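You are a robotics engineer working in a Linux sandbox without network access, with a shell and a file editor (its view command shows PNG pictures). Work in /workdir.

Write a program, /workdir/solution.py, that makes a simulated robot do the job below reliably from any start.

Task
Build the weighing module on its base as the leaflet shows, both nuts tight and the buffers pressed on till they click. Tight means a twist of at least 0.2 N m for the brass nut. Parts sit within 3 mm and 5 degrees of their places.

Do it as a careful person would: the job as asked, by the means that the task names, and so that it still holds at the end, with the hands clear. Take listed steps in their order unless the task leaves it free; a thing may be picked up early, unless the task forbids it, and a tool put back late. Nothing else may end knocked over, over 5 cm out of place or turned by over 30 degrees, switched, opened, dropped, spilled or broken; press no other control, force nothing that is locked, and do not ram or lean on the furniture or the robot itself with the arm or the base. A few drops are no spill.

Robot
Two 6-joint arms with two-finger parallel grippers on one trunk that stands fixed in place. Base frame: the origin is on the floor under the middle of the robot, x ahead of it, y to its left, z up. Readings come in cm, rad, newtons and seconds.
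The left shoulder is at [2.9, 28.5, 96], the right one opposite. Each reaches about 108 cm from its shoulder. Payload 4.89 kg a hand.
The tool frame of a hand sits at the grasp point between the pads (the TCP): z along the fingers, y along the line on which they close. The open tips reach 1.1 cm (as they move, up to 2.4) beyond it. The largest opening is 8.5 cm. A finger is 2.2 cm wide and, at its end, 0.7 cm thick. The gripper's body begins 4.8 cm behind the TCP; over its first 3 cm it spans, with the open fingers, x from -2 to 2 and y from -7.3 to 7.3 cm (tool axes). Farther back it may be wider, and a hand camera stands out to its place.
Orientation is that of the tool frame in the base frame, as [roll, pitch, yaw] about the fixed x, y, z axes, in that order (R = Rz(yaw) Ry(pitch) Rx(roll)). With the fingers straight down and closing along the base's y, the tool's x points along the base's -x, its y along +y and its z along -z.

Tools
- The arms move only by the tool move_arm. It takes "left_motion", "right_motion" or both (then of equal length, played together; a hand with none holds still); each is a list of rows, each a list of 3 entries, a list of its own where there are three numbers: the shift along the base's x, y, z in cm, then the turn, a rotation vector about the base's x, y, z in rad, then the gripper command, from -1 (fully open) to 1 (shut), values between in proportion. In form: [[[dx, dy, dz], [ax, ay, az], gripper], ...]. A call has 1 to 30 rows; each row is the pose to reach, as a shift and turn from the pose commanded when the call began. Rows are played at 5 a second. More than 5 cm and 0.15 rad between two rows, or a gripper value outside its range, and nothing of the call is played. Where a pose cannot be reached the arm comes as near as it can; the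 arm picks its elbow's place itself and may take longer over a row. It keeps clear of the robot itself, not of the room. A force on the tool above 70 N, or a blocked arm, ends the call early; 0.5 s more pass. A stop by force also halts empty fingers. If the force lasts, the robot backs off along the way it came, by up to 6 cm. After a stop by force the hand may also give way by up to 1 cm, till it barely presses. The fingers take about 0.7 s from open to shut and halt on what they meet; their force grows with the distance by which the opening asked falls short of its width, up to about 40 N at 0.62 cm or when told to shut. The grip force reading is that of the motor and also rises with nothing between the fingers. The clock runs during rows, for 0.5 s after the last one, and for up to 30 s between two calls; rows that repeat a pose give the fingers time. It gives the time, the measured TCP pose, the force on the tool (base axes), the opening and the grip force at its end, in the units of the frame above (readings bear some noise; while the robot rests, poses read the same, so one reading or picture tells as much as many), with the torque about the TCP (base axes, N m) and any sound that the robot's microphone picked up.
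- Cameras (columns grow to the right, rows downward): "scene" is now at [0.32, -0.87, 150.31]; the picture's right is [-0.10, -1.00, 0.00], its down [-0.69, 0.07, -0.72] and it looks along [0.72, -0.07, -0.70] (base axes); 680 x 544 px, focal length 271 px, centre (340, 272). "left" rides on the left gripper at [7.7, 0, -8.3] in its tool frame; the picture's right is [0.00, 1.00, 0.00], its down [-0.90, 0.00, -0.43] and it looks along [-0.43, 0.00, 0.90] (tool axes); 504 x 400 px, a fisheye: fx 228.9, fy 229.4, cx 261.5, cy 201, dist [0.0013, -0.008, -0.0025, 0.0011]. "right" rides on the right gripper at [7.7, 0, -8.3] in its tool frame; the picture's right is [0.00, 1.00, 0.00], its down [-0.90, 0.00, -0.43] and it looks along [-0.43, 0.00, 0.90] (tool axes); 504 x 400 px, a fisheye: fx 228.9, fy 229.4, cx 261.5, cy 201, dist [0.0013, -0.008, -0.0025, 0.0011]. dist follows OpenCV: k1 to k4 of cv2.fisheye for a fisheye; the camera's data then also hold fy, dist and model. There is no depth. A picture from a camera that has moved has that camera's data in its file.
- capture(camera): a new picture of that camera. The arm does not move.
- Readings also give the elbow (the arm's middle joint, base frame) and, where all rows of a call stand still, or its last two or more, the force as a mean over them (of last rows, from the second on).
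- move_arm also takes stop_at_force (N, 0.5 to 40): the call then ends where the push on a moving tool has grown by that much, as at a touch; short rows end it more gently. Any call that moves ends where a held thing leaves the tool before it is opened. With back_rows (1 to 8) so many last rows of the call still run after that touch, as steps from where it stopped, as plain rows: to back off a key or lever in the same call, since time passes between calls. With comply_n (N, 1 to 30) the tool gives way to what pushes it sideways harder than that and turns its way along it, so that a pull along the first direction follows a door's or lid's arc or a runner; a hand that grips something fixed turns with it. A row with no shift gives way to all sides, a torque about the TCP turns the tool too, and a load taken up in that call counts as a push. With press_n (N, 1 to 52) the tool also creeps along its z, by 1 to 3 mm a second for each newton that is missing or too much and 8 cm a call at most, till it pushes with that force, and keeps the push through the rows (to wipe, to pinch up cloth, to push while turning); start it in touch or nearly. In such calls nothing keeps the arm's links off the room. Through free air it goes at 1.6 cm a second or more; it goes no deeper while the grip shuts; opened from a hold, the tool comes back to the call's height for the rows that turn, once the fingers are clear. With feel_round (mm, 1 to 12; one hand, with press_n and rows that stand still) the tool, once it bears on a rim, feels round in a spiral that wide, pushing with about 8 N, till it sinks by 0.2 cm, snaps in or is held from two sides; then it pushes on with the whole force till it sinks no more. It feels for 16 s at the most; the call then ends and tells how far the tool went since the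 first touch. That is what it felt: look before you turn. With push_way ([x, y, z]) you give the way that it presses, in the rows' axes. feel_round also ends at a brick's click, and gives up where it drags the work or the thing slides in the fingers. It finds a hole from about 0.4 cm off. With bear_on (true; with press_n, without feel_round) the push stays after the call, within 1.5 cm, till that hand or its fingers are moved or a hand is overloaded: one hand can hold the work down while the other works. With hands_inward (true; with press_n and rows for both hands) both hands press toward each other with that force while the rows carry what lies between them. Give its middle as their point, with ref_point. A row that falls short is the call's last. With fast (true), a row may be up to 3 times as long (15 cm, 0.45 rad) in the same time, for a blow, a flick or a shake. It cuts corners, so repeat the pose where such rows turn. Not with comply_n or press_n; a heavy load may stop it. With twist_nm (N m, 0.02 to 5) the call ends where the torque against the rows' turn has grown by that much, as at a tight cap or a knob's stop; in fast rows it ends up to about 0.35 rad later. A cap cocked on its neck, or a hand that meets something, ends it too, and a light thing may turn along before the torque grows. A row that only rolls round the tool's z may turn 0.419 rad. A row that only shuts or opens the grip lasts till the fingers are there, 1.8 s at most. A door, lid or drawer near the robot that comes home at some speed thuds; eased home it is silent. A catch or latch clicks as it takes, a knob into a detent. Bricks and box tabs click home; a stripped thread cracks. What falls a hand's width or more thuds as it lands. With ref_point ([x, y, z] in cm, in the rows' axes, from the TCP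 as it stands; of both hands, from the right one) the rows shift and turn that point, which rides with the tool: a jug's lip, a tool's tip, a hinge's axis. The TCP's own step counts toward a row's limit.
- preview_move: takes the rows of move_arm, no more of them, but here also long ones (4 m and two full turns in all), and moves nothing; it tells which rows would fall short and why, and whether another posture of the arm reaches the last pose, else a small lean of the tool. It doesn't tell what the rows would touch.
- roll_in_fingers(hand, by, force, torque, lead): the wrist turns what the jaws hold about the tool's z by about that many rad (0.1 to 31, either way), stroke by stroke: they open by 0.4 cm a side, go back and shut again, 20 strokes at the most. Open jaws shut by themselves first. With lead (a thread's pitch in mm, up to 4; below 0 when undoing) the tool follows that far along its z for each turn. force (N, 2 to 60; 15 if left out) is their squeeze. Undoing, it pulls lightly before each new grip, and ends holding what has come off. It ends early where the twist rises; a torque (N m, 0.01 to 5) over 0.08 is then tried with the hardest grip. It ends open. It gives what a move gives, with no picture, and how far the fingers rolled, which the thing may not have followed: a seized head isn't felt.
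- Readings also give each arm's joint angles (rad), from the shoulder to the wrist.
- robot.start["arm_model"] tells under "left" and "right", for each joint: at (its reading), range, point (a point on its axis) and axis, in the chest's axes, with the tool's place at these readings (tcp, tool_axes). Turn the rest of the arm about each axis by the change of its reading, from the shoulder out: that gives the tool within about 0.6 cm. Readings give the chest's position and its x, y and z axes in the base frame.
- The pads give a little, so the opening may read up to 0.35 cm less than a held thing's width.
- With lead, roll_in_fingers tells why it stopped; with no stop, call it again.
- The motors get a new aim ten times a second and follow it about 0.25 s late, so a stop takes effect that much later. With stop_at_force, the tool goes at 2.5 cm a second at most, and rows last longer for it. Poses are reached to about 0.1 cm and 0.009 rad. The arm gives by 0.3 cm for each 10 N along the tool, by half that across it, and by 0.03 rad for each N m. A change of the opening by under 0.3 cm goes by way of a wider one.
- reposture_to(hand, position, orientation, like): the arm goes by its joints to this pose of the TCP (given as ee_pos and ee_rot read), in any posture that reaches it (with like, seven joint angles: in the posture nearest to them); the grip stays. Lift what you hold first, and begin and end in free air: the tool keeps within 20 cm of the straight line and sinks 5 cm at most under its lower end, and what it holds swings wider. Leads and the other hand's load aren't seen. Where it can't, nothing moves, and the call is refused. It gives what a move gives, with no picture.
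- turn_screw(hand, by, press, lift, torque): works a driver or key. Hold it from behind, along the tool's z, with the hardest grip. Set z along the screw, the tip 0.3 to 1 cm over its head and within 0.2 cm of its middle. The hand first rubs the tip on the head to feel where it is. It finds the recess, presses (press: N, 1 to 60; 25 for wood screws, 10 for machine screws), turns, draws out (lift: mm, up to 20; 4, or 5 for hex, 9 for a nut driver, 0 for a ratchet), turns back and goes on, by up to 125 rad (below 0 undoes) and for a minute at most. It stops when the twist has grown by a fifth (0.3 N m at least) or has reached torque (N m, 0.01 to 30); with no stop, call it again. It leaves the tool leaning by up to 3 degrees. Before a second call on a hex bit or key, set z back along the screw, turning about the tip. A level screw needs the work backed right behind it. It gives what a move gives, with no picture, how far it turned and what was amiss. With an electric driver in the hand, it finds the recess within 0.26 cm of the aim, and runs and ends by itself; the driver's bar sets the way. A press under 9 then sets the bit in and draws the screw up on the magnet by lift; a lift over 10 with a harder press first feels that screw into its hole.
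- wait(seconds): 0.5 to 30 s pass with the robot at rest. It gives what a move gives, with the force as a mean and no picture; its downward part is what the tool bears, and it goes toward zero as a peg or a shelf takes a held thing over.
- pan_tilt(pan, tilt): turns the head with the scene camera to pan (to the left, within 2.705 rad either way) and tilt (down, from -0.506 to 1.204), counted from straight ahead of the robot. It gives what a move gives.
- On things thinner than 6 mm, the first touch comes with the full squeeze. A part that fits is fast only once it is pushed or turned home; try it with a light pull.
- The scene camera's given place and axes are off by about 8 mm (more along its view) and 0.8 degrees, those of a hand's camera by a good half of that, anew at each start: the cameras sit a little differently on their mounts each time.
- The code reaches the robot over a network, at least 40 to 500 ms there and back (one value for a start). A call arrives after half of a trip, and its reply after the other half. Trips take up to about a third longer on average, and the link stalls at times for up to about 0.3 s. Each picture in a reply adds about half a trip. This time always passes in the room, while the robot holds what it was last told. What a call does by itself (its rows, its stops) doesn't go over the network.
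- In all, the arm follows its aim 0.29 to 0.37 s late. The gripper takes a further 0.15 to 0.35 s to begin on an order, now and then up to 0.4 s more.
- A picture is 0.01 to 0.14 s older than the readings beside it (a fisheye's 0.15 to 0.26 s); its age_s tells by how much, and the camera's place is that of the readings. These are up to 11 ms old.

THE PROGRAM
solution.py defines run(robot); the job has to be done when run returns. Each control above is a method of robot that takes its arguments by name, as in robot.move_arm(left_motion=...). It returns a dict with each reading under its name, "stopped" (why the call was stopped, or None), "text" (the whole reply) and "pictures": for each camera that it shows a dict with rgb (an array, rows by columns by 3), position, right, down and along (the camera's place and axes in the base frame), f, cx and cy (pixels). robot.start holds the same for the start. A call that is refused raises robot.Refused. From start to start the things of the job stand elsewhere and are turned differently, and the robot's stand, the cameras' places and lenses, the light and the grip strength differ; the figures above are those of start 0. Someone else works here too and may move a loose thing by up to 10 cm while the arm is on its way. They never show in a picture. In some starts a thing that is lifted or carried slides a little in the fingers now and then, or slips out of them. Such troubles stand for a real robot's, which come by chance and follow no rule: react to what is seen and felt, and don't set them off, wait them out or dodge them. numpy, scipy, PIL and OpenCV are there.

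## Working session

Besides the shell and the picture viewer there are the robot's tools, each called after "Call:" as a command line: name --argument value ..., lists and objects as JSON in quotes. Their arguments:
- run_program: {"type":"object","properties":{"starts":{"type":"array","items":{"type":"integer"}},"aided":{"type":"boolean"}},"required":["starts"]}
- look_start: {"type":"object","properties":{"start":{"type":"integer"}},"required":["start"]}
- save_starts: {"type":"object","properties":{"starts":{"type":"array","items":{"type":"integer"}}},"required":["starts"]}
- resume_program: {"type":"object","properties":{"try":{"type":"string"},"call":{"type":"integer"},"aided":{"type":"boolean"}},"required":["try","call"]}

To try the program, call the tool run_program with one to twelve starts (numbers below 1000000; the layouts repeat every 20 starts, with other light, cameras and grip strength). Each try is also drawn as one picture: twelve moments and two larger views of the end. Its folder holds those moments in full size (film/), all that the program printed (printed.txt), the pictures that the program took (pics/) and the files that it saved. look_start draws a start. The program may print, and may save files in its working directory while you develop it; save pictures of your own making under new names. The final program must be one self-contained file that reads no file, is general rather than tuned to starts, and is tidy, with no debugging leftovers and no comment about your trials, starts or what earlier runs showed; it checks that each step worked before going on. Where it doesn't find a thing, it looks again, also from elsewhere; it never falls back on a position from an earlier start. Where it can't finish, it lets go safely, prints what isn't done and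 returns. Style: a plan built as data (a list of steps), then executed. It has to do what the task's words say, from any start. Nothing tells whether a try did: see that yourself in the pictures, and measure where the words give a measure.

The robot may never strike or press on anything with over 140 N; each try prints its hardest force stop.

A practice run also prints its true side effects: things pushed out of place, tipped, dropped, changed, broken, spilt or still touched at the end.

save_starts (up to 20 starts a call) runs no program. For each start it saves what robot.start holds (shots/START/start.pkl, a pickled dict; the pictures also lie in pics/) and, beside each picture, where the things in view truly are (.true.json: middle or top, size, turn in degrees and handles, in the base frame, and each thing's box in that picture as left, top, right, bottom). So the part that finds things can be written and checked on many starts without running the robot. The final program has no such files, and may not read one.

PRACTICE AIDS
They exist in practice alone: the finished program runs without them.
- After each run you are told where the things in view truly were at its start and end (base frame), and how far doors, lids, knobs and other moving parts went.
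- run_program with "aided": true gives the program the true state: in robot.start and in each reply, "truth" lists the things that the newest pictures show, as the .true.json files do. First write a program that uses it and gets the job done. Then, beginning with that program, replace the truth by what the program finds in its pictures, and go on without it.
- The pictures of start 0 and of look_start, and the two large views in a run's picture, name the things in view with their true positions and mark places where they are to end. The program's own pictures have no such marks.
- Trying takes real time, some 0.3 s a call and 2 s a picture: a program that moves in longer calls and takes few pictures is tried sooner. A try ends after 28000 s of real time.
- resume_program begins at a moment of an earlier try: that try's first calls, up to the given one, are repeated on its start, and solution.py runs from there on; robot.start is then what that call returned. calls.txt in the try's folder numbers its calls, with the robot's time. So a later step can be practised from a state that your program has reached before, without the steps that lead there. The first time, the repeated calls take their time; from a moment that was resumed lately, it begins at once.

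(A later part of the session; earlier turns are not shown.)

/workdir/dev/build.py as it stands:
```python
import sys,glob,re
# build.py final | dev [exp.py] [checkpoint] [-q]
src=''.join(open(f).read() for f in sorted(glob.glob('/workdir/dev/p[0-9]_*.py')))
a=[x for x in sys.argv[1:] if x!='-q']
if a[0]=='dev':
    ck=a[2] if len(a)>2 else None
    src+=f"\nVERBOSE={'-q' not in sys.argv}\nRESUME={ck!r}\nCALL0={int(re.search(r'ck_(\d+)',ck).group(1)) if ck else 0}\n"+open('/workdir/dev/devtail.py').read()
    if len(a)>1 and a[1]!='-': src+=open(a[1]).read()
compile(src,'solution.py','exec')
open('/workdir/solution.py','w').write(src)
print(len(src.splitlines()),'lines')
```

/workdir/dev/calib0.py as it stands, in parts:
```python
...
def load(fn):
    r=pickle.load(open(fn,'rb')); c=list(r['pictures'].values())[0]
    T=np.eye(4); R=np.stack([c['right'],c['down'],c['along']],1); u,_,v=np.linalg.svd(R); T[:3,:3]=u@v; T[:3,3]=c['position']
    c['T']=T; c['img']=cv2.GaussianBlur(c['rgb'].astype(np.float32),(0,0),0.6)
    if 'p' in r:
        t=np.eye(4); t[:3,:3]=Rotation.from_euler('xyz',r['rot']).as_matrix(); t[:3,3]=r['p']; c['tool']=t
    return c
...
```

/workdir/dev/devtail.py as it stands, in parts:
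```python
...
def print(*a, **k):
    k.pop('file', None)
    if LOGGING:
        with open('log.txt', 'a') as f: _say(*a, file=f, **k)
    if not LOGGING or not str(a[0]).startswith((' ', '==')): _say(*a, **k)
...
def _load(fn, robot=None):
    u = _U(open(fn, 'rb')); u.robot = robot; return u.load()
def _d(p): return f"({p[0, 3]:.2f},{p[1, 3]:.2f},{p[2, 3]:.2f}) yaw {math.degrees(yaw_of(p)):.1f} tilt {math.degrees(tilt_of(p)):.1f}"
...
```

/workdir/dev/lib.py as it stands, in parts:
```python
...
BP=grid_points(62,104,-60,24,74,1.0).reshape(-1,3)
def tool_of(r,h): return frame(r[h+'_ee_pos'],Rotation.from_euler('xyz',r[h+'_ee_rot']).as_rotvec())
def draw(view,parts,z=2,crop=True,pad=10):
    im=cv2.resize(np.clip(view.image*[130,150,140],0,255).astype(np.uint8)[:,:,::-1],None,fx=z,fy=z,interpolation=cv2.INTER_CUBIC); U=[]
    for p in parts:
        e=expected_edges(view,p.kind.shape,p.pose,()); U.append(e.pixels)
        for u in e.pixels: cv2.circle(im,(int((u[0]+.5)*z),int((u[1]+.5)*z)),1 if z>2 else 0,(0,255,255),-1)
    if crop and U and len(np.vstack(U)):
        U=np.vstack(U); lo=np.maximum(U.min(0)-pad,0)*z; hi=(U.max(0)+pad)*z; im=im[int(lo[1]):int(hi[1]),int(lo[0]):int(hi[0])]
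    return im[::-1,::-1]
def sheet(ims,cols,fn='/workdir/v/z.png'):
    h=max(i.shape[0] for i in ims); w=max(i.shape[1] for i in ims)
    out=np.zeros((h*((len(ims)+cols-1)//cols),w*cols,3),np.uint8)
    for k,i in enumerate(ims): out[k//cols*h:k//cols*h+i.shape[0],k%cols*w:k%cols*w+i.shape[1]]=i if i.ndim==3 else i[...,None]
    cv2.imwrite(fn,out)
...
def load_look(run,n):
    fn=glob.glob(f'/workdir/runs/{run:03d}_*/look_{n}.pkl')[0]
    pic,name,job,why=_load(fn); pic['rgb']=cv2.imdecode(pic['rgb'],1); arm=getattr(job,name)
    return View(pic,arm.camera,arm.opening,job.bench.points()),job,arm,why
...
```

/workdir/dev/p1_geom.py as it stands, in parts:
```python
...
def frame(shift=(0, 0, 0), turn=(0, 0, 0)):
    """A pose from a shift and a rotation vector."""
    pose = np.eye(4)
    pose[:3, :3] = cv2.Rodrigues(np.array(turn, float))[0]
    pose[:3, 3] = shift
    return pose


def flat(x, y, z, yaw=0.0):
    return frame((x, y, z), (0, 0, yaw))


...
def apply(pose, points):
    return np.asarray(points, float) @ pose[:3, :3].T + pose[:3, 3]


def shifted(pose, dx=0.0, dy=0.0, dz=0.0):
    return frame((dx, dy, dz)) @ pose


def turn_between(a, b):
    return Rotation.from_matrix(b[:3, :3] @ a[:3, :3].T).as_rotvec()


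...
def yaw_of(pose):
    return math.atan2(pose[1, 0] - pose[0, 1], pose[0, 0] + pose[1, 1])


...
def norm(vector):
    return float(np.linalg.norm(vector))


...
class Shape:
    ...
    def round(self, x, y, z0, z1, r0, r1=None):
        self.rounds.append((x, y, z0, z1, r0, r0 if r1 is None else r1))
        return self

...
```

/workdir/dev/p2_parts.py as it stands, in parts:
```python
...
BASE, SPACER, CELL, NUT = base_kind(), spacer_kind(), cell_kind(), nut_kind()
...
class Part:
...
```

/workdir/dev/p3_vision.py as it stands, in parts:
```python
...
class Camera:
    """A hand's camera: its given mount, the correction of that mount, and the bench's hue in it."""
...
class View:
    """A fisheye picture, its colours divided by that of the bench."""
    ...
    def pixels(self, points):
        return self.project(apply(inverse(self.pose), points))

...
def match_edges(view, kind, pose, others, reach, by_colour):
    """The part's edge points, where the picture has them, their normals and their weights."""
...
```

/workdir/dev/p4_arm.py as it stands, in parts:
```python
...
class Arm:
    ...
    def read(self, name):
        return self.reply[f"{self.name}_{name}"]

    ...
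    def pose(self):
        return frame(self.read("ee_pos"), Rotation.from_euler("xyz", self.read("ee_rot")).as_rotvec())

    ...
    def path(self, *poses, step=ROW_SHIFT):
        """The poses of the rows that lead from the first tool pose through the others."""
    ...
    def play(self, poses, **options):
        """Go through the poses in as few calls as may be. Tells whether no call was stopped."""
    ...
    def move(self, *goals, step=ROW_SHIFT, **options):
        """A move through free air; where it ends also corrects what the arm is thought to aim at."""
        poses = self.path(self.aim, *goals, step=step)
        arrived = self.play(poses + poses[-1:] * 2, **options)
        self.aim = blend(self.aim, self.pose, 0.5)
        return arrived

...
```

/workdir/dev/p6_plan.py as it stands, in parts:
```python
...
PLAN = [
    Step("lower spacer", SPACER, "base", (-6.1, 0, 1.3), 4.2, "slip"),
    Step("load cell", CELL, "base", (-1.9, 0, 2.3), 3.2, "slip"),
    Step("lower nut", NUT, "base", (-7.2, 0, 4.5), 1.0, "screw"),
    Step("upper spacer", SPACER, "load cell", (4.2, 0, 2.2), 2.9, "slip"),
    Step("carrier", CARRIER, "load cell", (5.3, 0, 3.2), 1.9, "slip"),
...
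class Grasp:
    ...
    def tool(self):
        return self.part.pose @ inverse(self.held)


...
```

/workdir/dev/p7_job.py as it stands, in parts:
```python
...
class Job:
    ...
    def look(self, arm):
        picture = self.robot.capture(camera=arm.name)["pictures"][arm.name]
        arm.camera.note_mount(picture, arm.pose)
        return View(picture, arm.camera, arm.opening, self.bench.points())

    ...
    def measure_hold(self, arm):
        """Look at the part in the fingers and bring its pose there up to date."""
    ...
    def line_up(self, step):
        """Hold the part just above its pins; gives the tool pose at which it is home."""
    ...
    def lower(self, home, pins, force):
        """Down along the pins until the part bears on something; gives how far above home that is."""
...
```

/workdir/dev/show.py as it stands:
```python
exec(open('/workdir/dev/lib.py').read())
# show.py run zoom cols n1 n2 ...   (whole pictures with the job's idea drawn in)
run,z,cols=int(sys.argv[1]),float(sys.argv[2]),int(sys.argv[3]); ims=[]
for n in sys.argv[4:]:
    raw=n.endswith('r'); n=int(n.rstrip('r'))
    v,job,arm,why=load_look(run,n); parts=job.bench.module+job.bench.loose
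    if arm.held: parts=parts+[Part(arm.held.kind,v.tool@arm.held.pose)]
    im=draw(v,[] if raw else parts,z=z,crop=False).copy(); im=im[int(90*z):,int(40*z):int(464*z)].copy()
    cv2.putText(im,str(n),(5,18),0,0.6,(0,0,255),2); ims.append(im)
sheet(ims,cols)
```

Call:
resume_program --try "005_start7" --call 33

```text
start 7: the program ran to its end; ended at 126 s after 21 calls; force stops 0; side effects: wm spacer0 is still touched; picture: runs/006_start7/film.png
truly, at the start (base frame, cm): spacer block middle [70.0, -30.5, 74.5], turned 149.0 degrees; load cell middle [74.5, 6.7, 76.5], turned 94.0 degrees; spacer block middle [68.7, -12.4, 74.5], turned 1.0 degrees; pan carrier middle [91.2, 9.5, 74.9], turned -82.0 degrees; weighing pan middle [86.8, -41.1, 75.0], turned 95.0 degrees; brass nut middle [96.1, -8.0, 74.8], turned 147.0 degrees; brass nut middle [66.7, -41.1, 74.8], turned 168.0 degrees; pan buffer middle [68.0, -25.2, 75.5], turned -111.0 degrees; pan buffer middle [69.2, -17.3, 75.5], turned -173.0 degrees; pan buffer middle [90.2, -24.4, 75.5], turned 154.0 degrees; pan buffer middle [77.2, -43.3, 75.5], turned -11.0 degrees; module base middle [85.2, -11.0, 76.7], turned -90.0 degrees; white plug middle [70.1, -65.0, 74.7], turned -90.0 degrees; yellow plug middle [66.2, -70.0, 74.7], turned -90.0 degrees
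truly, at the end (base frame, cm): spacer block middle [85.1, -4.9, 80.9], turned -90.0 degrees; load cell middle [74.5, 6.7, 76.5], turned 94.0 degrees; spacer block middle [68.7, -12.4, 74.5], turned 1.0 degrees; pan carrier middle [91.2, 9.5, 74.9], turned -82.0 degrees; weighing pan middle [86.8, -41.1, 75.0], turned 95.0 degrees; brass nut middle [96.1, -8.0, 74.8], turned 147.0 degrees; pan buffer middle [68.0, -25.2, 75.5], turned -111.0 degrees; pan buffer middle [69.2, -17.3, 75.5], turned -173.0 degrees; pan buffer middle [90.2, -24.4, 75.5], turned 154.0 degrees; module base middle [85.2, -11.0, 76.7], turned -90.0 degrees; leaflet middle [113.1, -11.0, 87.3], turned -90.0 degrees
!! Trouble in slip at call 54: the spacer block stopped 2.9 cm above its place
Traceback (most recent call last):
  File "solution.py", line 1297, in do
    getattr(self, step.fixing)(step, home)
    ~~~~~~~~~~~~~~~~~~~~~~~~~~^^^^^^^^^^^^
  File "solution.py", line 1364, in g
    try: r = f(s, *a, **k)
             ~^^^^^^^^^^^^
  File "solution.py", line 1276, in slip
    raise Trouble(f"the {step.kind.name} stopped {gap:.1f} cm above its place")
<run_path>.Trouble: the spacer block stopped 2.9 cm above its place

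calls 54 pictures 6 cpu 3.351994369
```

```bash
cd /workdir; cut -c1-260 runs/006_start7/log.txt | head -50; cat runs/006_start7/calls.txt | tail -3
```

```text
== lower spacer (checkpoint 33)
  choose right direct spacer block (70.03,-30.51,73.96) yaw 149.0 tilt 0.0 cost 0.08 lean 0.00 w 3.0 open 4.8
  [34] t=85.1 move_arm l n=28  p=[51.99, 46.34, 100.03] r=[-3.14, 0.0, -3.135] F=[-0.03, 0.5, -0.34] M=[0.01, -0.03, -0.01] w=8.55 g=0.0  
  [35] t=89.1 move_arm r n=16  p=[69.98, -30.44, 81.44] r=[3.142, 0.0, 2.606] F=[0.32, 0.03, -0.52] M=[-0.02, -0.02, 0.01] w=8.51 g=0.0  
  [36] t=90.9 move_arm r n=2  p=[70.01, -30.44, 81.47] r=[-3.141, 0.0, 2.597] F=[-0.17, 0.0, 0.0] M=[0.02, 0.01, -0.05] w=4.85 g=0.1  
  [37] look right for sight
  sight True (69.98,-30.45,73.96) yaw 148.7 tilt 0.0
  [38] t=93.2 move_arm r n=3  p=[70.0, -30.44, 81.47] r=[-3.141, 0.0, 2.597] F=[0.05, -0.03, -0.08] M=[0.01, -0.01, 0.03] w=4.85 g=0.1  
  [39] t=97.1 move_arm r n=16 {'stop_at_force': 8} p=[70.06, -30.5, 76.6] r=[-3.141, 0.0, 2.597] F=[0.03, 0.0, 0.1] M=[0.03, 0.01, -0.02] w=4.85 g=0.0  
  [40] look right for sight
  sight False (69.98,-30.45,73.96) yaw 148.7 tilt 0.0
  [41] t=99.8 move_arm r n=6  p=[70.1, -30.37, 81.39] r=[3.141, 0.0, 2.589] F=[0.0, 0.05, 0.25] M=[0.01, -0.04, 0.0] w=4.85 g=0.0  
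  [42] look right for pick
  pick False 4.85
  choose right direct spacer block (75.23,-33.93,73.96) yaw 148.7 tilt 0.0 cost 0.07 lean 0.00 w 3.0 open 4.8
  [43] t=103.0 move_arm r n=7  p=[75.28, -33.94, 81.39] r=[-3.141, -0.004, 2.595] F=[0.51, 0.19, -0.17] M=[-0.02, -0.01, -0.01] w=4.85 g=0.1  
  [44] look right for sight
  sight True (75.20,-33.91,73.96) yaw 149.0 tilt 0.0
  [45] t=105.3 move_arm r n=3  p=[75.16, -33.91, 81.51] r=[-3.141, -0.004, 2.595] F=[-0.06, 0.14, 0.09] M=[0.0, -0.01, 0.0] w=4.85 g=0.0  
  [46] t=109.3 move_arm r n=16 {'stop_at_force': 8} p=[75.09, -33.93, 76.48] r=[3.138, 0.005, 2.604] F=[0.23, 0.28, 0.11] M=[-0.02, 0.01, -0.01] w=4.85 g=0.0  
  [47] look right for sight
  sight True (75.16,-33.89,73.96) yaw 149.0 tilt 0.0
  [48] t=111.8 move_arm r n=2  p=[75.1, -33.93, 76.5] r=[3.138, 0.005, 2.604] F=[-0.2, -0.06, -0.02] M=[-0.04, -0.01, 0.0] w=2.99 g=41.0  
  [49] t=113.6 move_arm r n=5  p=[75.21, -33.95, 78.49] r=[3.138, 0.005, 2.604] F=[-0.16, -0.06, -0.02] M=[0.01, -0.01, -0.02] w=2.99 g=40.7  
  pick True 2.99
== line_up lower spacer (checkpoint 49)
  [50] t=118.6 move_arm r n=21  p=[85.18, -4.94, 82.78] r=[-3.14, -0.002, -1.571] F=[0.15, 0.09, 0.06] M=[0.0, -0.01, -0.01] w=2.99 g=41.0  
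  [51] look right for measure_hold
  hold moved [-0.039  0.008  0.03 ] [0.    0.002 0.004] agree 0.82 0.74
  [52] t=120.3 move_arm r n=3  p=[85.18, -5.01, 82.56] r=[-3.14, -0.002, -1.569] F=[0.02, -0.09, -0.32] M=[-0.02, -0.01, -0.02] w=2.99 g=40.5  
  [53] t=123.8 move_arm r n=26 {'stop_at_force': 7} p=[85.13, -4.93, 80.7] r=[-3.14, -0.002, -1.569] F=[0.0, 0.2, 1.1] M=[-0.02, 0.0, 0.03] w=2.99 g=40.9 stopped in row 14 (right hand): the force on the tool changed by as much as was asked; the commanded pose 
     TEXT stopped in row 14 (right hand): the force on the tool changed by as much as was asked; the commanded pose now lies on the row's line, as far along as the tool got
  lower gap 2.89
  [54] t=126.0 move_arm r n=7  p=[85.14, -5.05, 82.85] r=[3.136, 0.009, -1.569] F=[0.17, -0.34, -0.17] M=[-0.02, -0.02, 0.0] w=2.99 g=40.2  
!! Trouble in slip at call 54: the spacer block stopped 2.9 cm above its place
Traceback (most recent call last):
  File "solution.py", line 1297, in do
    getattr(self, step.fixing)(step, home)
    ~~~~~~~~~~~~~~~~~~~~~~~~~~^^^^^^^^^^^^
  File "solution.py", line 1364, in g
    try: r = f(s, *a, **k)
             ~^^^^^^^^^^^^
  File "solution.py", line 1276, in slip
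    raise Trouble(f"the {step.kind.name} stopped {gap:.1f} cm above its place")
<run_path>.Trouble: the spacer block stopped 2.9 cm above its place

calls 54 pictures 6 cpu 3.351994369
52 120.3 s move_arm
53 123.8 s move_arm
54 126.0 s move_arm
```

```bash
cd /workdir/dev; cat > zoom.py <<'E'
exec(open('/workdir/dev/lib.py').read())
# zoom.py run zoom cols u0,v0,u1,v1 n1 n2r ...   (crop in picture pixels; r = raw)
run,z,cols=int(sys.argv[1]),int(sys.argv[2]),int(sys.argv[3]); u0,v0,u1,v1=map(int,sys.argv[4].split(',')); ims=[]
for n in sys.argv[5:]:
    raw=n.endswith('r'); n=int(n.rstrip('r'))
    v,job,arm,why=load_look(run,n); parts=job.bench.module+job.bench.loose
    if arm.held: parts=parts+[Part(arm.held.kind,v.tool@arm.held.pose)]
    v.image=v.image**0.7
    im=draw(v,[] if raw else parts,z=z,crop=False)[::-1,::-1][v0*z:v1*z,u0*z:u1*z][::-1,::-1].copy()
    cv2.putText(im,str(n),(5,18),0,0.6,(0,0,255),2); ims.append(im)
sheet(ims,cols)
E
python zoom.py 6 4 2 200,140,320,300 51r 51
```

```text
(no output)
```

View /workdir/v/z.png

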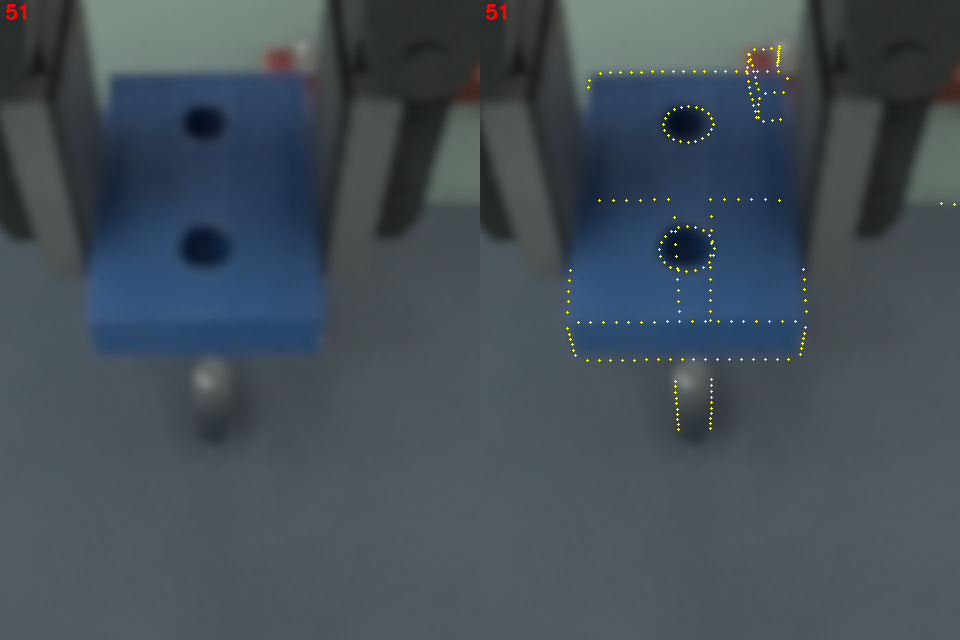

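```bash
cd /workdir/dev; cat > e2.py <<'E'
def experiment(job):
    st=PLAN[0]; arm=job.right
    home=job.line_up(st)
    print('home',_d(home))
    for h in np.arange(4.4,-0.35,-0.2):
        arm.play(arm.path(arm.aim,shifted(home,dz=h))*3)
        F=arm.reply.get('right_mean force') or arm.read('ft_force')
        print(f'h {h:.1f} at',(arm.pose[:3,3]-home[:3,3]).round(2),F,arm.read('moment'))
        if norm(F)>20: break
    job.look(arm)
E
python build.py dev e2.py /workdir/runs/006_start7/ck_49.pkl
```

```text
1416 lines
```

Call:
resume_program --try "006_start7" --call 49

```text
start 7: the program ran to its end; ended at 154 s after 28 calls; force stops 0; side effects: wm spacer0 is still touched; picture: runs/007_start7/film.png
truly, at the start (base frame, cm): spacer block middle [70.0, -30.5, 74.5], turned 149.0 degrees; load cell middle [74.5, 6.7, 76.5], turned 94.0 degrees; spacer block middle [68.7, -12.4, 74.5], turned 1.0 degrees; pan carrier middle [91.2, 9.5, 74.9], turned -82.0 degrees; weighing pan middle [86.8, -41.1, 75.0], turned 95.0 degrees; brass nut middle [96.1, -8.0, 74.8], turned 147.0 degrees; brass nut middle [66.7, -41.1, 74.8], turned 168.0 degrees; pan buffer middle [68.0, -25.2, 75.5], turned -111.0 degrees; pan buffer middle [69.2, -17.3, 75.5], turned -173.0 degrees; pan buffer middle [90.2, -24.4, 75.5], turned 154.0 degrees; pan buffer middle [77.2, -43.3, 75.5], turned -11.0 degrees; module base middle [85.2, -11.0, 76.7], turned -90.0 degrees; white plug middle [70.1, -65.0, 74.7], turned -90.0 degrees; yellow plug middle [66.2, -70.0, 74.7], turned -90.0 degrees
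truly, at the end (base frame, cm): spacer block middle [85.1, -4.9, 75.9], turned -90.0 degrees; load cell middle [74.5, 6.7, 76.5], turned 94.0 degrees; spacer block middle [68.7, -12.4, 74.5], turned 1.0 degrees; pan carrier middle [91.2, 9.5, 74.9], turned -82.0 degrees; weighing pan middle [86.8, -41.1, 75.0], turned 95.0 degrees; brass nut middle [96.1, -8.0, 74.8], turned 147.0 degrees; pan buffer middle [68.0, -25.2, 75.5], turned -111.0 degrees; pan buffer middle [69.2, -17.3, 75.5], turned -173.0 degrees; pan buffer middle [90.2, -24.4, 75.5], turned 154.0 degrees; module base middle [85.2, -11.0, 76.7], turned -90.0 degrees; leaflet middle [113.1, -11.0, 87.3], turned -90.0 degrees
home (85.17,-4.98,77.81) yaw 93.2 tilt 179.9
h 4.4 at [-0.05 -0.04  4.41] [0.13, -0.09, -0.61] [0.0, 0.0, 0.02]
h 4.2 at [-0.04 -0.03  4.22] [0.07, -0.03, -0.43] [0.01, -0.01, 0.03]
h 4.0 at [ 0.07 -0.05  3.99] [0.27, 0.08, -0.49] [0.01, 0.01, 0.01]
h 3.8 at [-0.04 -0.04  3.78] [0.77, 0.07, -0.48] [0.0, -0.02, 0.0]
h 3.6 at [-0.03 -0.03  3.57] [0.43, 0.13, -0.61] [-0.01, 0.0, -0.01]
h 3.4 at [-0.03 -0.03  3.36] [-0.13, -0.04, -0.4] [0.02, 0.01, 0.0]
h 3.2 at [-0.02  0.05  3.17] [0.26, -0.28, -0.46] [0.02, -0.02, 0.0]
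h 3.0 at [-0.    0.03  3.  ] [-0.01, -0.48, -0.16] [0.0, -0.04, 0.0]
h 2.8 at [-0.02  0.03  2.9 ] [-0.24, -0.12, 1.41] [0.02, 0.01, -0.01]
h 2.6 at [-0.01  0.03  2.9 ] [-0.61, -0.7, 4.19] [0.04, 0.02, 0.04]
h 2.4 at [-0.    0.03  2.89] [-1.73, -1.25, 9.08] [0.05, 0.09, 0.02]
h 2.2 at [0.05 0.02 2.88] [-3.82, -0.25, 18.81] [0.19, 0.07, 0.07]
h 2.0 at [-0.02 -0.06  0.95] [3.77, 0.6, 0.72] [0.04, -0.1, -0.07]
h 1.8 at [-0.03 -0.01  1.6 ] [4.4, 0.18, -1.3] [-0.04, -0.09, -0.06]
h 1.6 at [-0.03  0.01  1.55] [4.12, 0.12, 0.89] [-0.02, -0.08, -0.06]
h 1.4 at [-0.03  0.01  1.27] [1.44, -0.11, -0.34] [0.02, 0.02, 0.01]
h 1.2 at [-0.01  0.01  1.08] [0.3, 0.32, -0.35] [-0.05, 0.02, -0.02]
h 1.0 at [-0.03 -0.    0.87] [0.46, 0.18, -0.2] [-0.01, 0.0, 0.01]
h 0.8 at [-0.02  0.03  0.64] [0.37, -0.05, -0.49] [-0.01, -0.03, -0.01]
h 0.6 at [-0.03  0.03  0.54] [-0.23, -0.23, 0.08] [-0.01, 0.01, -0.02]
h 0.4 at [-0.02  0.03  0.33] [-0.08, 0.21, -0.16] [-0.01, -0.01, 0.01]
h 0.2 at [-0.04  0.01  0.19] [2.29, -0.04, 0.54] [-0.02, -0.03, 0.01]
h -0.0 at [-0.02 -0.01  0.1 ] [0.56, 1.23, 4.0] [0.01, 0.07, -0.02]
h -0.2 at [-0.02 -0.02  0.1 ] [-0.08, 1.37, 7.21] [-0.01, 0.1, -0.06]
calls 77 pictures 2 cpu 0.464091805
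```

```bash
cd /workdir/dev; cat > e2.py <<'E'
def experiment(job):
    st=PLAN[0]; arm=job.right
    home=job.line_up(st)
    for dx,dy,dyaw in [(0,0,0),(0.1,0,0),(-0.1,0,0),(0,0.1,0),(0,-0.1,0),(0,0,0.05),(0.2,0.1,0),(-0.15,-0.2,-0.03)]:
        h=shifted(home,dx,dy)@flat(0,0,0,dyaw)
        arm.move(shifted(h,dz=4.7))
        gap=job.lower(h,st.pins,7)
        print('off',dx,dy,dyaw,'gap %.2f'%gap,(arm.pose[:3,3]-home[:3,3]).round(2))
        for k in range(2):
          if gap>0.3:
            arm.play([arm.aim]*2,press_n=10,feel_round=3)
            arm.aim=arm.pose
            gap=arm.pose[2,3]-home[2,3]
            print('   felt: gap %.2f'%gap,(arm.pose[:3,3]-home[:3,3]).round(2),arm.reply['stopped'])
        arm.move(shifted(arm.pose,dz=5-gap),step=1)
    job.measure_hold(arm)
E
python build.py dev e2.py /workdir/runs/006_start7/ck_49.pkl
```

```text
1422 lines
```

Call:
resume_program --try "006_start7" --call 49

```text
start 7: the program ran to its end; ended at 220 s after 35 calls; force stops 0; side effects: wm spacer0 is still touched; picture: runs/008_start7/film.png
truly, at the start (base frame, cm): spacer block middle [70.0, -30.5, 74.5], turned 149.0 degrees; load cell middle [74.5, 6.7, 76.5], turned 94.0 degrees; spacer block middle [68.7, -12.4, 74.5], turned 1.0 degrees; pan carrier middle [91.2, 9.5, 74.9], turned -82.0 degrees; weighing pan middle [86.8, -41.1, 75.0], turned 95.0 degrees; brass nut middle [96.1, -8.0, 74.8], turned 147.0 degrees; brass nut middle [66.7, -41.1, 74.8], turned 168.0 degrees; pan buffer middle [68.0, -25.2, 75.5], turned -111.0 degrees; pan buffer middle [69.2, -17.3, 75.5], turned -173.0 degrees; pan buffer middle [90.2, -24.4, 75.5], turned 154.0 degrees; pan buffer middle [77.2, -43.3, 75.5], turned -11.0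 degrees; module base middle [85.2, -11.0, 76.7], turned -90.0 degrees; white plug middle [70.1, -65.0, 74.7], turned -90.0 degrees; yellow plug middle [66.2, -70.0, 74.7], turned -90.0 degrees
truly, at the end (base frame, cm): spacer block middle [85.2, -4.9, 80.8], turned -88.0 degrees; load cell middle [74.5, 6.7, 76.5], turned 94.0 degrees; spacer block middle [68.7, -12.4, 74.5], turned 1.0 degrees; pan carrier middle [91.2, 9.5, 74.9], turned -82.0 degrees; weighing pan middle [86.8, -41.1, 75.0], turned 95.0 degrees; brass nut middle [96.1, -8.0, 74.8], turned 147.0 degrees; brass nut middle [66.7, -41.1, 74.8], turned 168.0 degrees; pan buffer middle [68.0, -25.2, 75.5], turned -111.0 degrees; pan buffer middle [69.2, -17.3, 75.5], turned -173.0 degrees; pan buffer middle [90.2, -24.4, 75.5], turned 154.0 degrees; module base middle [85.2, -11.0, 76.7], turned -90.0 degrees; leaflet middle [113.1, -11.0, 87.3], turned -90.0 degrees
off 0 0 0 gap 2.90 [0.01 0.04 2.9 ]
off 0.1 0 0 gap 2.92 [0.12 0.06 2.92]
off -0.1 0 0 gap 2.90 [-0.04  0.03  2.9 ]
off 0 0.1 0 gap 4.18 [0.02 0.15 4.18]
off 0 -0.1 0 gap 0.13 [ 0.04 -0.08  0.13]
off 0 0 0.05 gap 2.89 [0.02 0.02 2.89]
off 0.2 0.1 0 gap 4.22 [0.2  0.13 4.22]
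off -0.15 -0.2 -0.03 gap 4.17 [-0.05 -0.18  4.17]
calls 84 pictures 2 cpu 0.663034426
```

```bash
cd /workdir; cat > dev/log.sh <<'E'
#!/bin/bash
# log.sh run [pattern]
cat /workdir/runs/$(printf %03d $1)_*/log.txt | sed -E "s/move_arm //; s/; the commanded pose.*//; s/'stop_at_force'/saf/; s/the force on the tool changed by as much as was asked/FORCE/g; s/ \(right hand\)//g" | grep -E "${2:-.}" | cut -c1-${3:-300}
E
chmod +x dev/log.sh; dev/log.sh 8 'feel|TEXT|felt|off|hold' 420
```

```text
  [51] look right for measure_hold
  hold moved [-0.042  0.012  0.031] [0.    0.002 0.004] agree 0.81 0.75
     TEXT stopped in row 13: FORCE
off 0 0 0 gap 2.90 [0.01 0.04 2.9 ]
  [55] t=130.6 r n=2 {'press_n': 10, 'feel_round': 3} p=[85.16, -5.07, 77.91] r=[3.14, 0.005, -1.569] F=[-0.84, -0.98, 5.24] M=[0.03, 0.0, -0.02] w=3.01 g=40.9 stopped in row 2: it sank and bears again, or is held from two sides
     TEXT the right tool went since the first touch: [-0.01, -0.13, -2.79] | stopped in row 2: it sank and bears again, or is held from two sides
   felt: gap 0.10 [-0.01 -0.09  0.1 ] stopped in row 2: it sank and bears again, or is held from two sides
     TEXT stopped in row 14: FORCE
off 0.1 0 0 gap 2.92 [0.12 0.06 2.92]
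  [59] t=143.5 r n=2 {'press_n': 10, 'feel_round': 3} p=[85.24, -5.07, 77.91] r=[3.14, 0.005, -1.569] F=[-1.34, -0.34, 5.36] M=[0.03, -0.02, 0.02] w=3.01 g=40.9 stopped in row 2: it sank and bears again, or is held from two sides
     TEXT the right tool went since the first touch: [-0.05, -0.13, -2.79] | stopped in row 2: it sank and bears again, or is held from two sides
   felt: gap 0.10 [ 0.07 -0.09  0.1 ] stopped in row 2: it sank and bears again, or is held from two sides
     TEXT stopped in row 14: FORCE
off -0.1 0 0 gap 2.90 [-0.04  0.03  2.9 ]
  [63] t=156.4 r n=2 {'press_n': 10, 'feel_round': 3} p=[85.18, -5.02, 77.9] r=[3.14, 0.005, -1.571] F=[0.34, -0.66, 5.21] M=[0.02, -0.03, 0.03] w=3.01 g=41.0 stopped in row 2: it sank and bears again, or is held from two sides
     TEXT the right tool went since the first touch: [0.05, -0.05, -2.79] | stopped in row 2: it sank and bears again, or is held from two sides
   felt: gap 0.09 [ 0.01 -0.04  0.09] stopped in row 2: it sank and bears again, or is held from two sides
     TEXT stopped in row 9: FORCE
off 0 0.1 0 gap 4.18 [0.02 0.15 4.18]
  [67] t=168.8 r n=2 {'press_n': 10, 'feel_round': 3} p=[85.15, -4.99, 77.91] r=[3.14, 0.005, -1.567] F=[-0.48, -0.18, 4.43] M=[-0.02, -0.02, 0.01] w=3.01 g=40.7 stopped in row 2: it sank and bears again, or is held from two sides
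     TEXT the right tool went since the first touch: [-0.02, -0.14, -4.09] | stopped in row 2: it sank and bears again, or is held from two sides
   felt: gap 0.10 [-0.02 -0.01  0.1 ] stopped in row 2: it sank and bears again, or is held from two sides
     TEXT stopped in row 26: FORCE
off 0 -0.1 0 gap 0.13 [ 0.04 -0.08  0.13]
     TEXT stopped in row 14: FORCE
off 0 0 0.05 gap 2.89 [0.02 0.02 2.89]
  [74] t=192.1 r n=2 {'press_n': 10, 'feel_round': 3} p=[85.18, -5.08, 77.93] r=[3.138, 0.005, -1.622] F=[-1.12, -0.6, 5.52] M=[-0.01, -0.01, 0.0] w=3.01 g=41.2 stopped in row 2: it sank and bears again, or is held from two sides
     TEXT the right tool went since the first touch: [0.02, -0.13, -2.79] | stopped in row 2: it sank and bears again, or is held from two sides
   felt: gap 0.12 [ 0.01 -0.1   0.12] stopped in row 2: it sank and bears again, or is held from two sides
     TEXT stopped in row 9: FORCE
off 0.2 0.1 0 gap 4.22 [0.2  0.13 4.22]
  [78] t=204.6 r n=2 {'press_n': 10, 'feel_round': 3} p=[85.23, -5.07, 77.92] r=[3.14, 0.005, -1.565] F=[-0.68, -0.39, 4.72] M=[0.0, -0.01, -0.01] w=3.01 g=40.7 stopped in row 2: it sank and bears again, or is held from two sides
     TEXT the right tool went since the first touch: [-0.16, -0.22, -4.1] | stopped in row 2: it sank and bears again, or is held from two sides
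   felt: gap 0.11 [ 0.06 -0.09  0.11] stopped in row 2: it sank and bears again, or is held from two sides
     TEXT stopped in row 10: FORCE
off -0.15 -0.2 -0.03 gap 4.17 [-0.05 -0.18  4.17]
  [82] t=218.0 r n=2 {'press_n': 10, 'feel_round': 3} p=[85.17, -5.01, 77.92] r=[3.14, 0.005, -1.535] F=[1.57, 0.86, 3.97] M=[0.02, -0.05, -0.03] w=3.01 g=40.9 stopped in row 2: it sank and bears again, or is held from two sides
     TEXT the right tool went since the first touch: [0.04, 0.1, -2.8] | stopped in row 2: it sank and bears again, or is held from two sides
   felt: gap 0.11 [ 0.   -0.03  0.11] stopped in row 2: it sank and bears again, or is held from two sides
  [84] look right for measure_hold
  hold moved [-0.018  0.005  0.027] [ 0.     0.002 -0.   ] agree 0.84 0.75
```

```bash
cd /workdir/dev; cat > c5.py <<'E'
exec(open('/workdir/dev/lib.py').read())
from scipy.optimize import least_squares
def sets():
    V=[load_look(5,n)[0] for n in (14,16,18,20,22,24,26)]; job=_load('/workdir/runs/005_start7/ck_33.pkl')
    for v in V: v.camera=job.right.camera
    yield 's7',V,job.right.camera,job.bench.built['base'].pose
    V=[]; st=pickle.load(open('/workdir/shots/0/start.pkl','rb')); cam=Camera(st['pictures']['right'],tool_of(st,'right')); cam.correction=frame([0.304,0.131,-0.334],[0.0001,0.0081,-0.0084])
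    for k in range(10): V.append(View(pickle.load(open(f'/workdir/runs/004_start0/cal{k}.pkl','rb'))['pictures']['right'],cam,8.5,BP))
    yield 's0',V,cam,flat(85.266,-11.017,74.03,-1.5715)
for name,V,cam,P in sets():
    M=[match_edges(v,BASE,P,(),1.5,False) for v in V]; c0=cam.correction.copy()
    for free in (['z1'],['z1','z0'],['z1','z0','b'],['z1','z0','hx','hy'],['z0','b'],['z0','hx','hy']):
        def res(x,split=False):
            d=dict(z1=1.4,z0=0.4,b=0,hx=10.5,hy=6.5); d.update({k:d[k]+x[9+i] for i,k in enumerate(free)})
            cam.correction=c0@frame(x[:3],x[3:6]); pose=flat(P[0,3]+x[6],P[1,3]+x[7],74,yaw_of(P)+x[8]); out=[]
            for v,(p,f,n,w) in zip(V,M):
                q=p*[d['hx']/10.5,d['hy']/6.5,1]; q[:,2]=d['z0']+(p[:,2]-0.33)/0.97*(d['z1']-d['z0'])
                out.append((((v.pixels(apply(pose,q))-f)*n).sum(1)+d['b'])*np.sqrt(w))
            res.d=d; res.pose=pose
            return np.concatenate(out)
        r=least_squares(res,np.zeros(9+len(free)),loss='soft_l1',f_scale=0.3); e=res(r.x)
        print(name,free,{k:round(res.d[k],3) for k in free},'cam',cam.correction[:3,3],turn_between(np.eye(4),cam.correction),res.pose[:2,3],'mad %.3f'%np.median(np.abs(e)))
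    cam.correction=c0
E
python c5.py; python show.py 5 2 2 18 20r
```

```text
s7 ['z1'] {'z1': np.float64(1.255)} cam [-0.216 -0.17  -0.03 ] [-0.005 -0.007  0.006] [ 85.147 -10.99 ] mad 0.192
s7 ['z1', 'z0'] {'z1': np.float64(1.256), 'z0': np.float64(0.379)} cam [-0.218 -0.173 -0.031] [-0.005 -0.007  0.006] [ 85.147 -10.99 ] mad 0.194
s7 ['z1', 'z0', 'b'] {'z1': np.float64(1.238), 'z0': np.float64(0.402), 'b': np.float64(0.137)} cam [-0.215 -0.178 -0.051] [-0.005 -0.007  0.006] [ 85.148 -10.991] mad 0.189
s7 ['z1', 'z0', 'hx', 'hy'] {'z1': np.float64(1.234), 'z0': np.float64(0.491), 'hx': np.float64(9.78), 'hy': np.float64(6.061)} cam [-0.204 -0.435  1.4  ] [-0.005 -0.008  0.006] [ 85.142 -10.962] mad 0.183
s7 ['z0', 'b'] {'z0': np.float64(0.307), 'b': np.float64(-0.363)} cam [-0.235 -0.115 -0.071] [-0.005 -0.006  0.005] [ 85.137 -10.99 ] mad 0.217
s7 ['z0', 'hx', 'hy'] {'z0': np.float64(0.177), 'hx': np.float64(12.215), 'hy': np.float64(7.561)} cam [-0.242  0.505 -3.542] [-0.006 -0.007  0.004] [ 85.153 -11.061] mad 0.221
s0 ['z1'] {'z1': np.float64(1.368)} cam [ 0.317  0.133 -0.367] [-0.001  0.008 -0.009] [ 85.269 -11.015] mad 0.159
s0 ['z1', 'z0'] {'z1': np.float64(1.369), 'z0': np.float64(0.408)} cam [ 0.318  0.137 -0.367] [-0.001  0.008 -0.009] [ 85.269 -11.015] mad 0.160
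s0 ['z1', 'z0', 'b'] {'z1': np.float64(1.327), 'z0': np.float64(0.421), 'b': np.float64(0.351)} cam [ 0.323  0.118 -0.42 ] [-0.002  0.007 -0.009] [ 85.282 -11.017] mad 0.148
s0 ['z1', 'z0', 'hx', 'hy'] {'z1': np.float64(1.358), 'z0': np.float64(0.414), 'hx': np.float64(10.601), 'hy': np.float64(6.575)} cam [ 0.323  0.165 -0.562] [-0.001  0.007 -0.008] [ 85.303 -11.017] mad 0.147
s0 ['z0', 'b'] {'z0': np.float64(0.419), 'b': np.float64(0.186)} cam [ 0.325  0.13  -0.447] [-0.002  0.007 -0.008] [ 85.276 -11.017] mad 0.162
s0 ['z0', 'hx', 'hy'] {'z0': np.float64(0.415), 'hx': np.float64(10.621), 'hy': np.float64(6.586)} cam [ 0.327  0.175 -0.64 ] [-0.002  0.007 -0.008] [ 85.309 -11.018] mad 0.157
```

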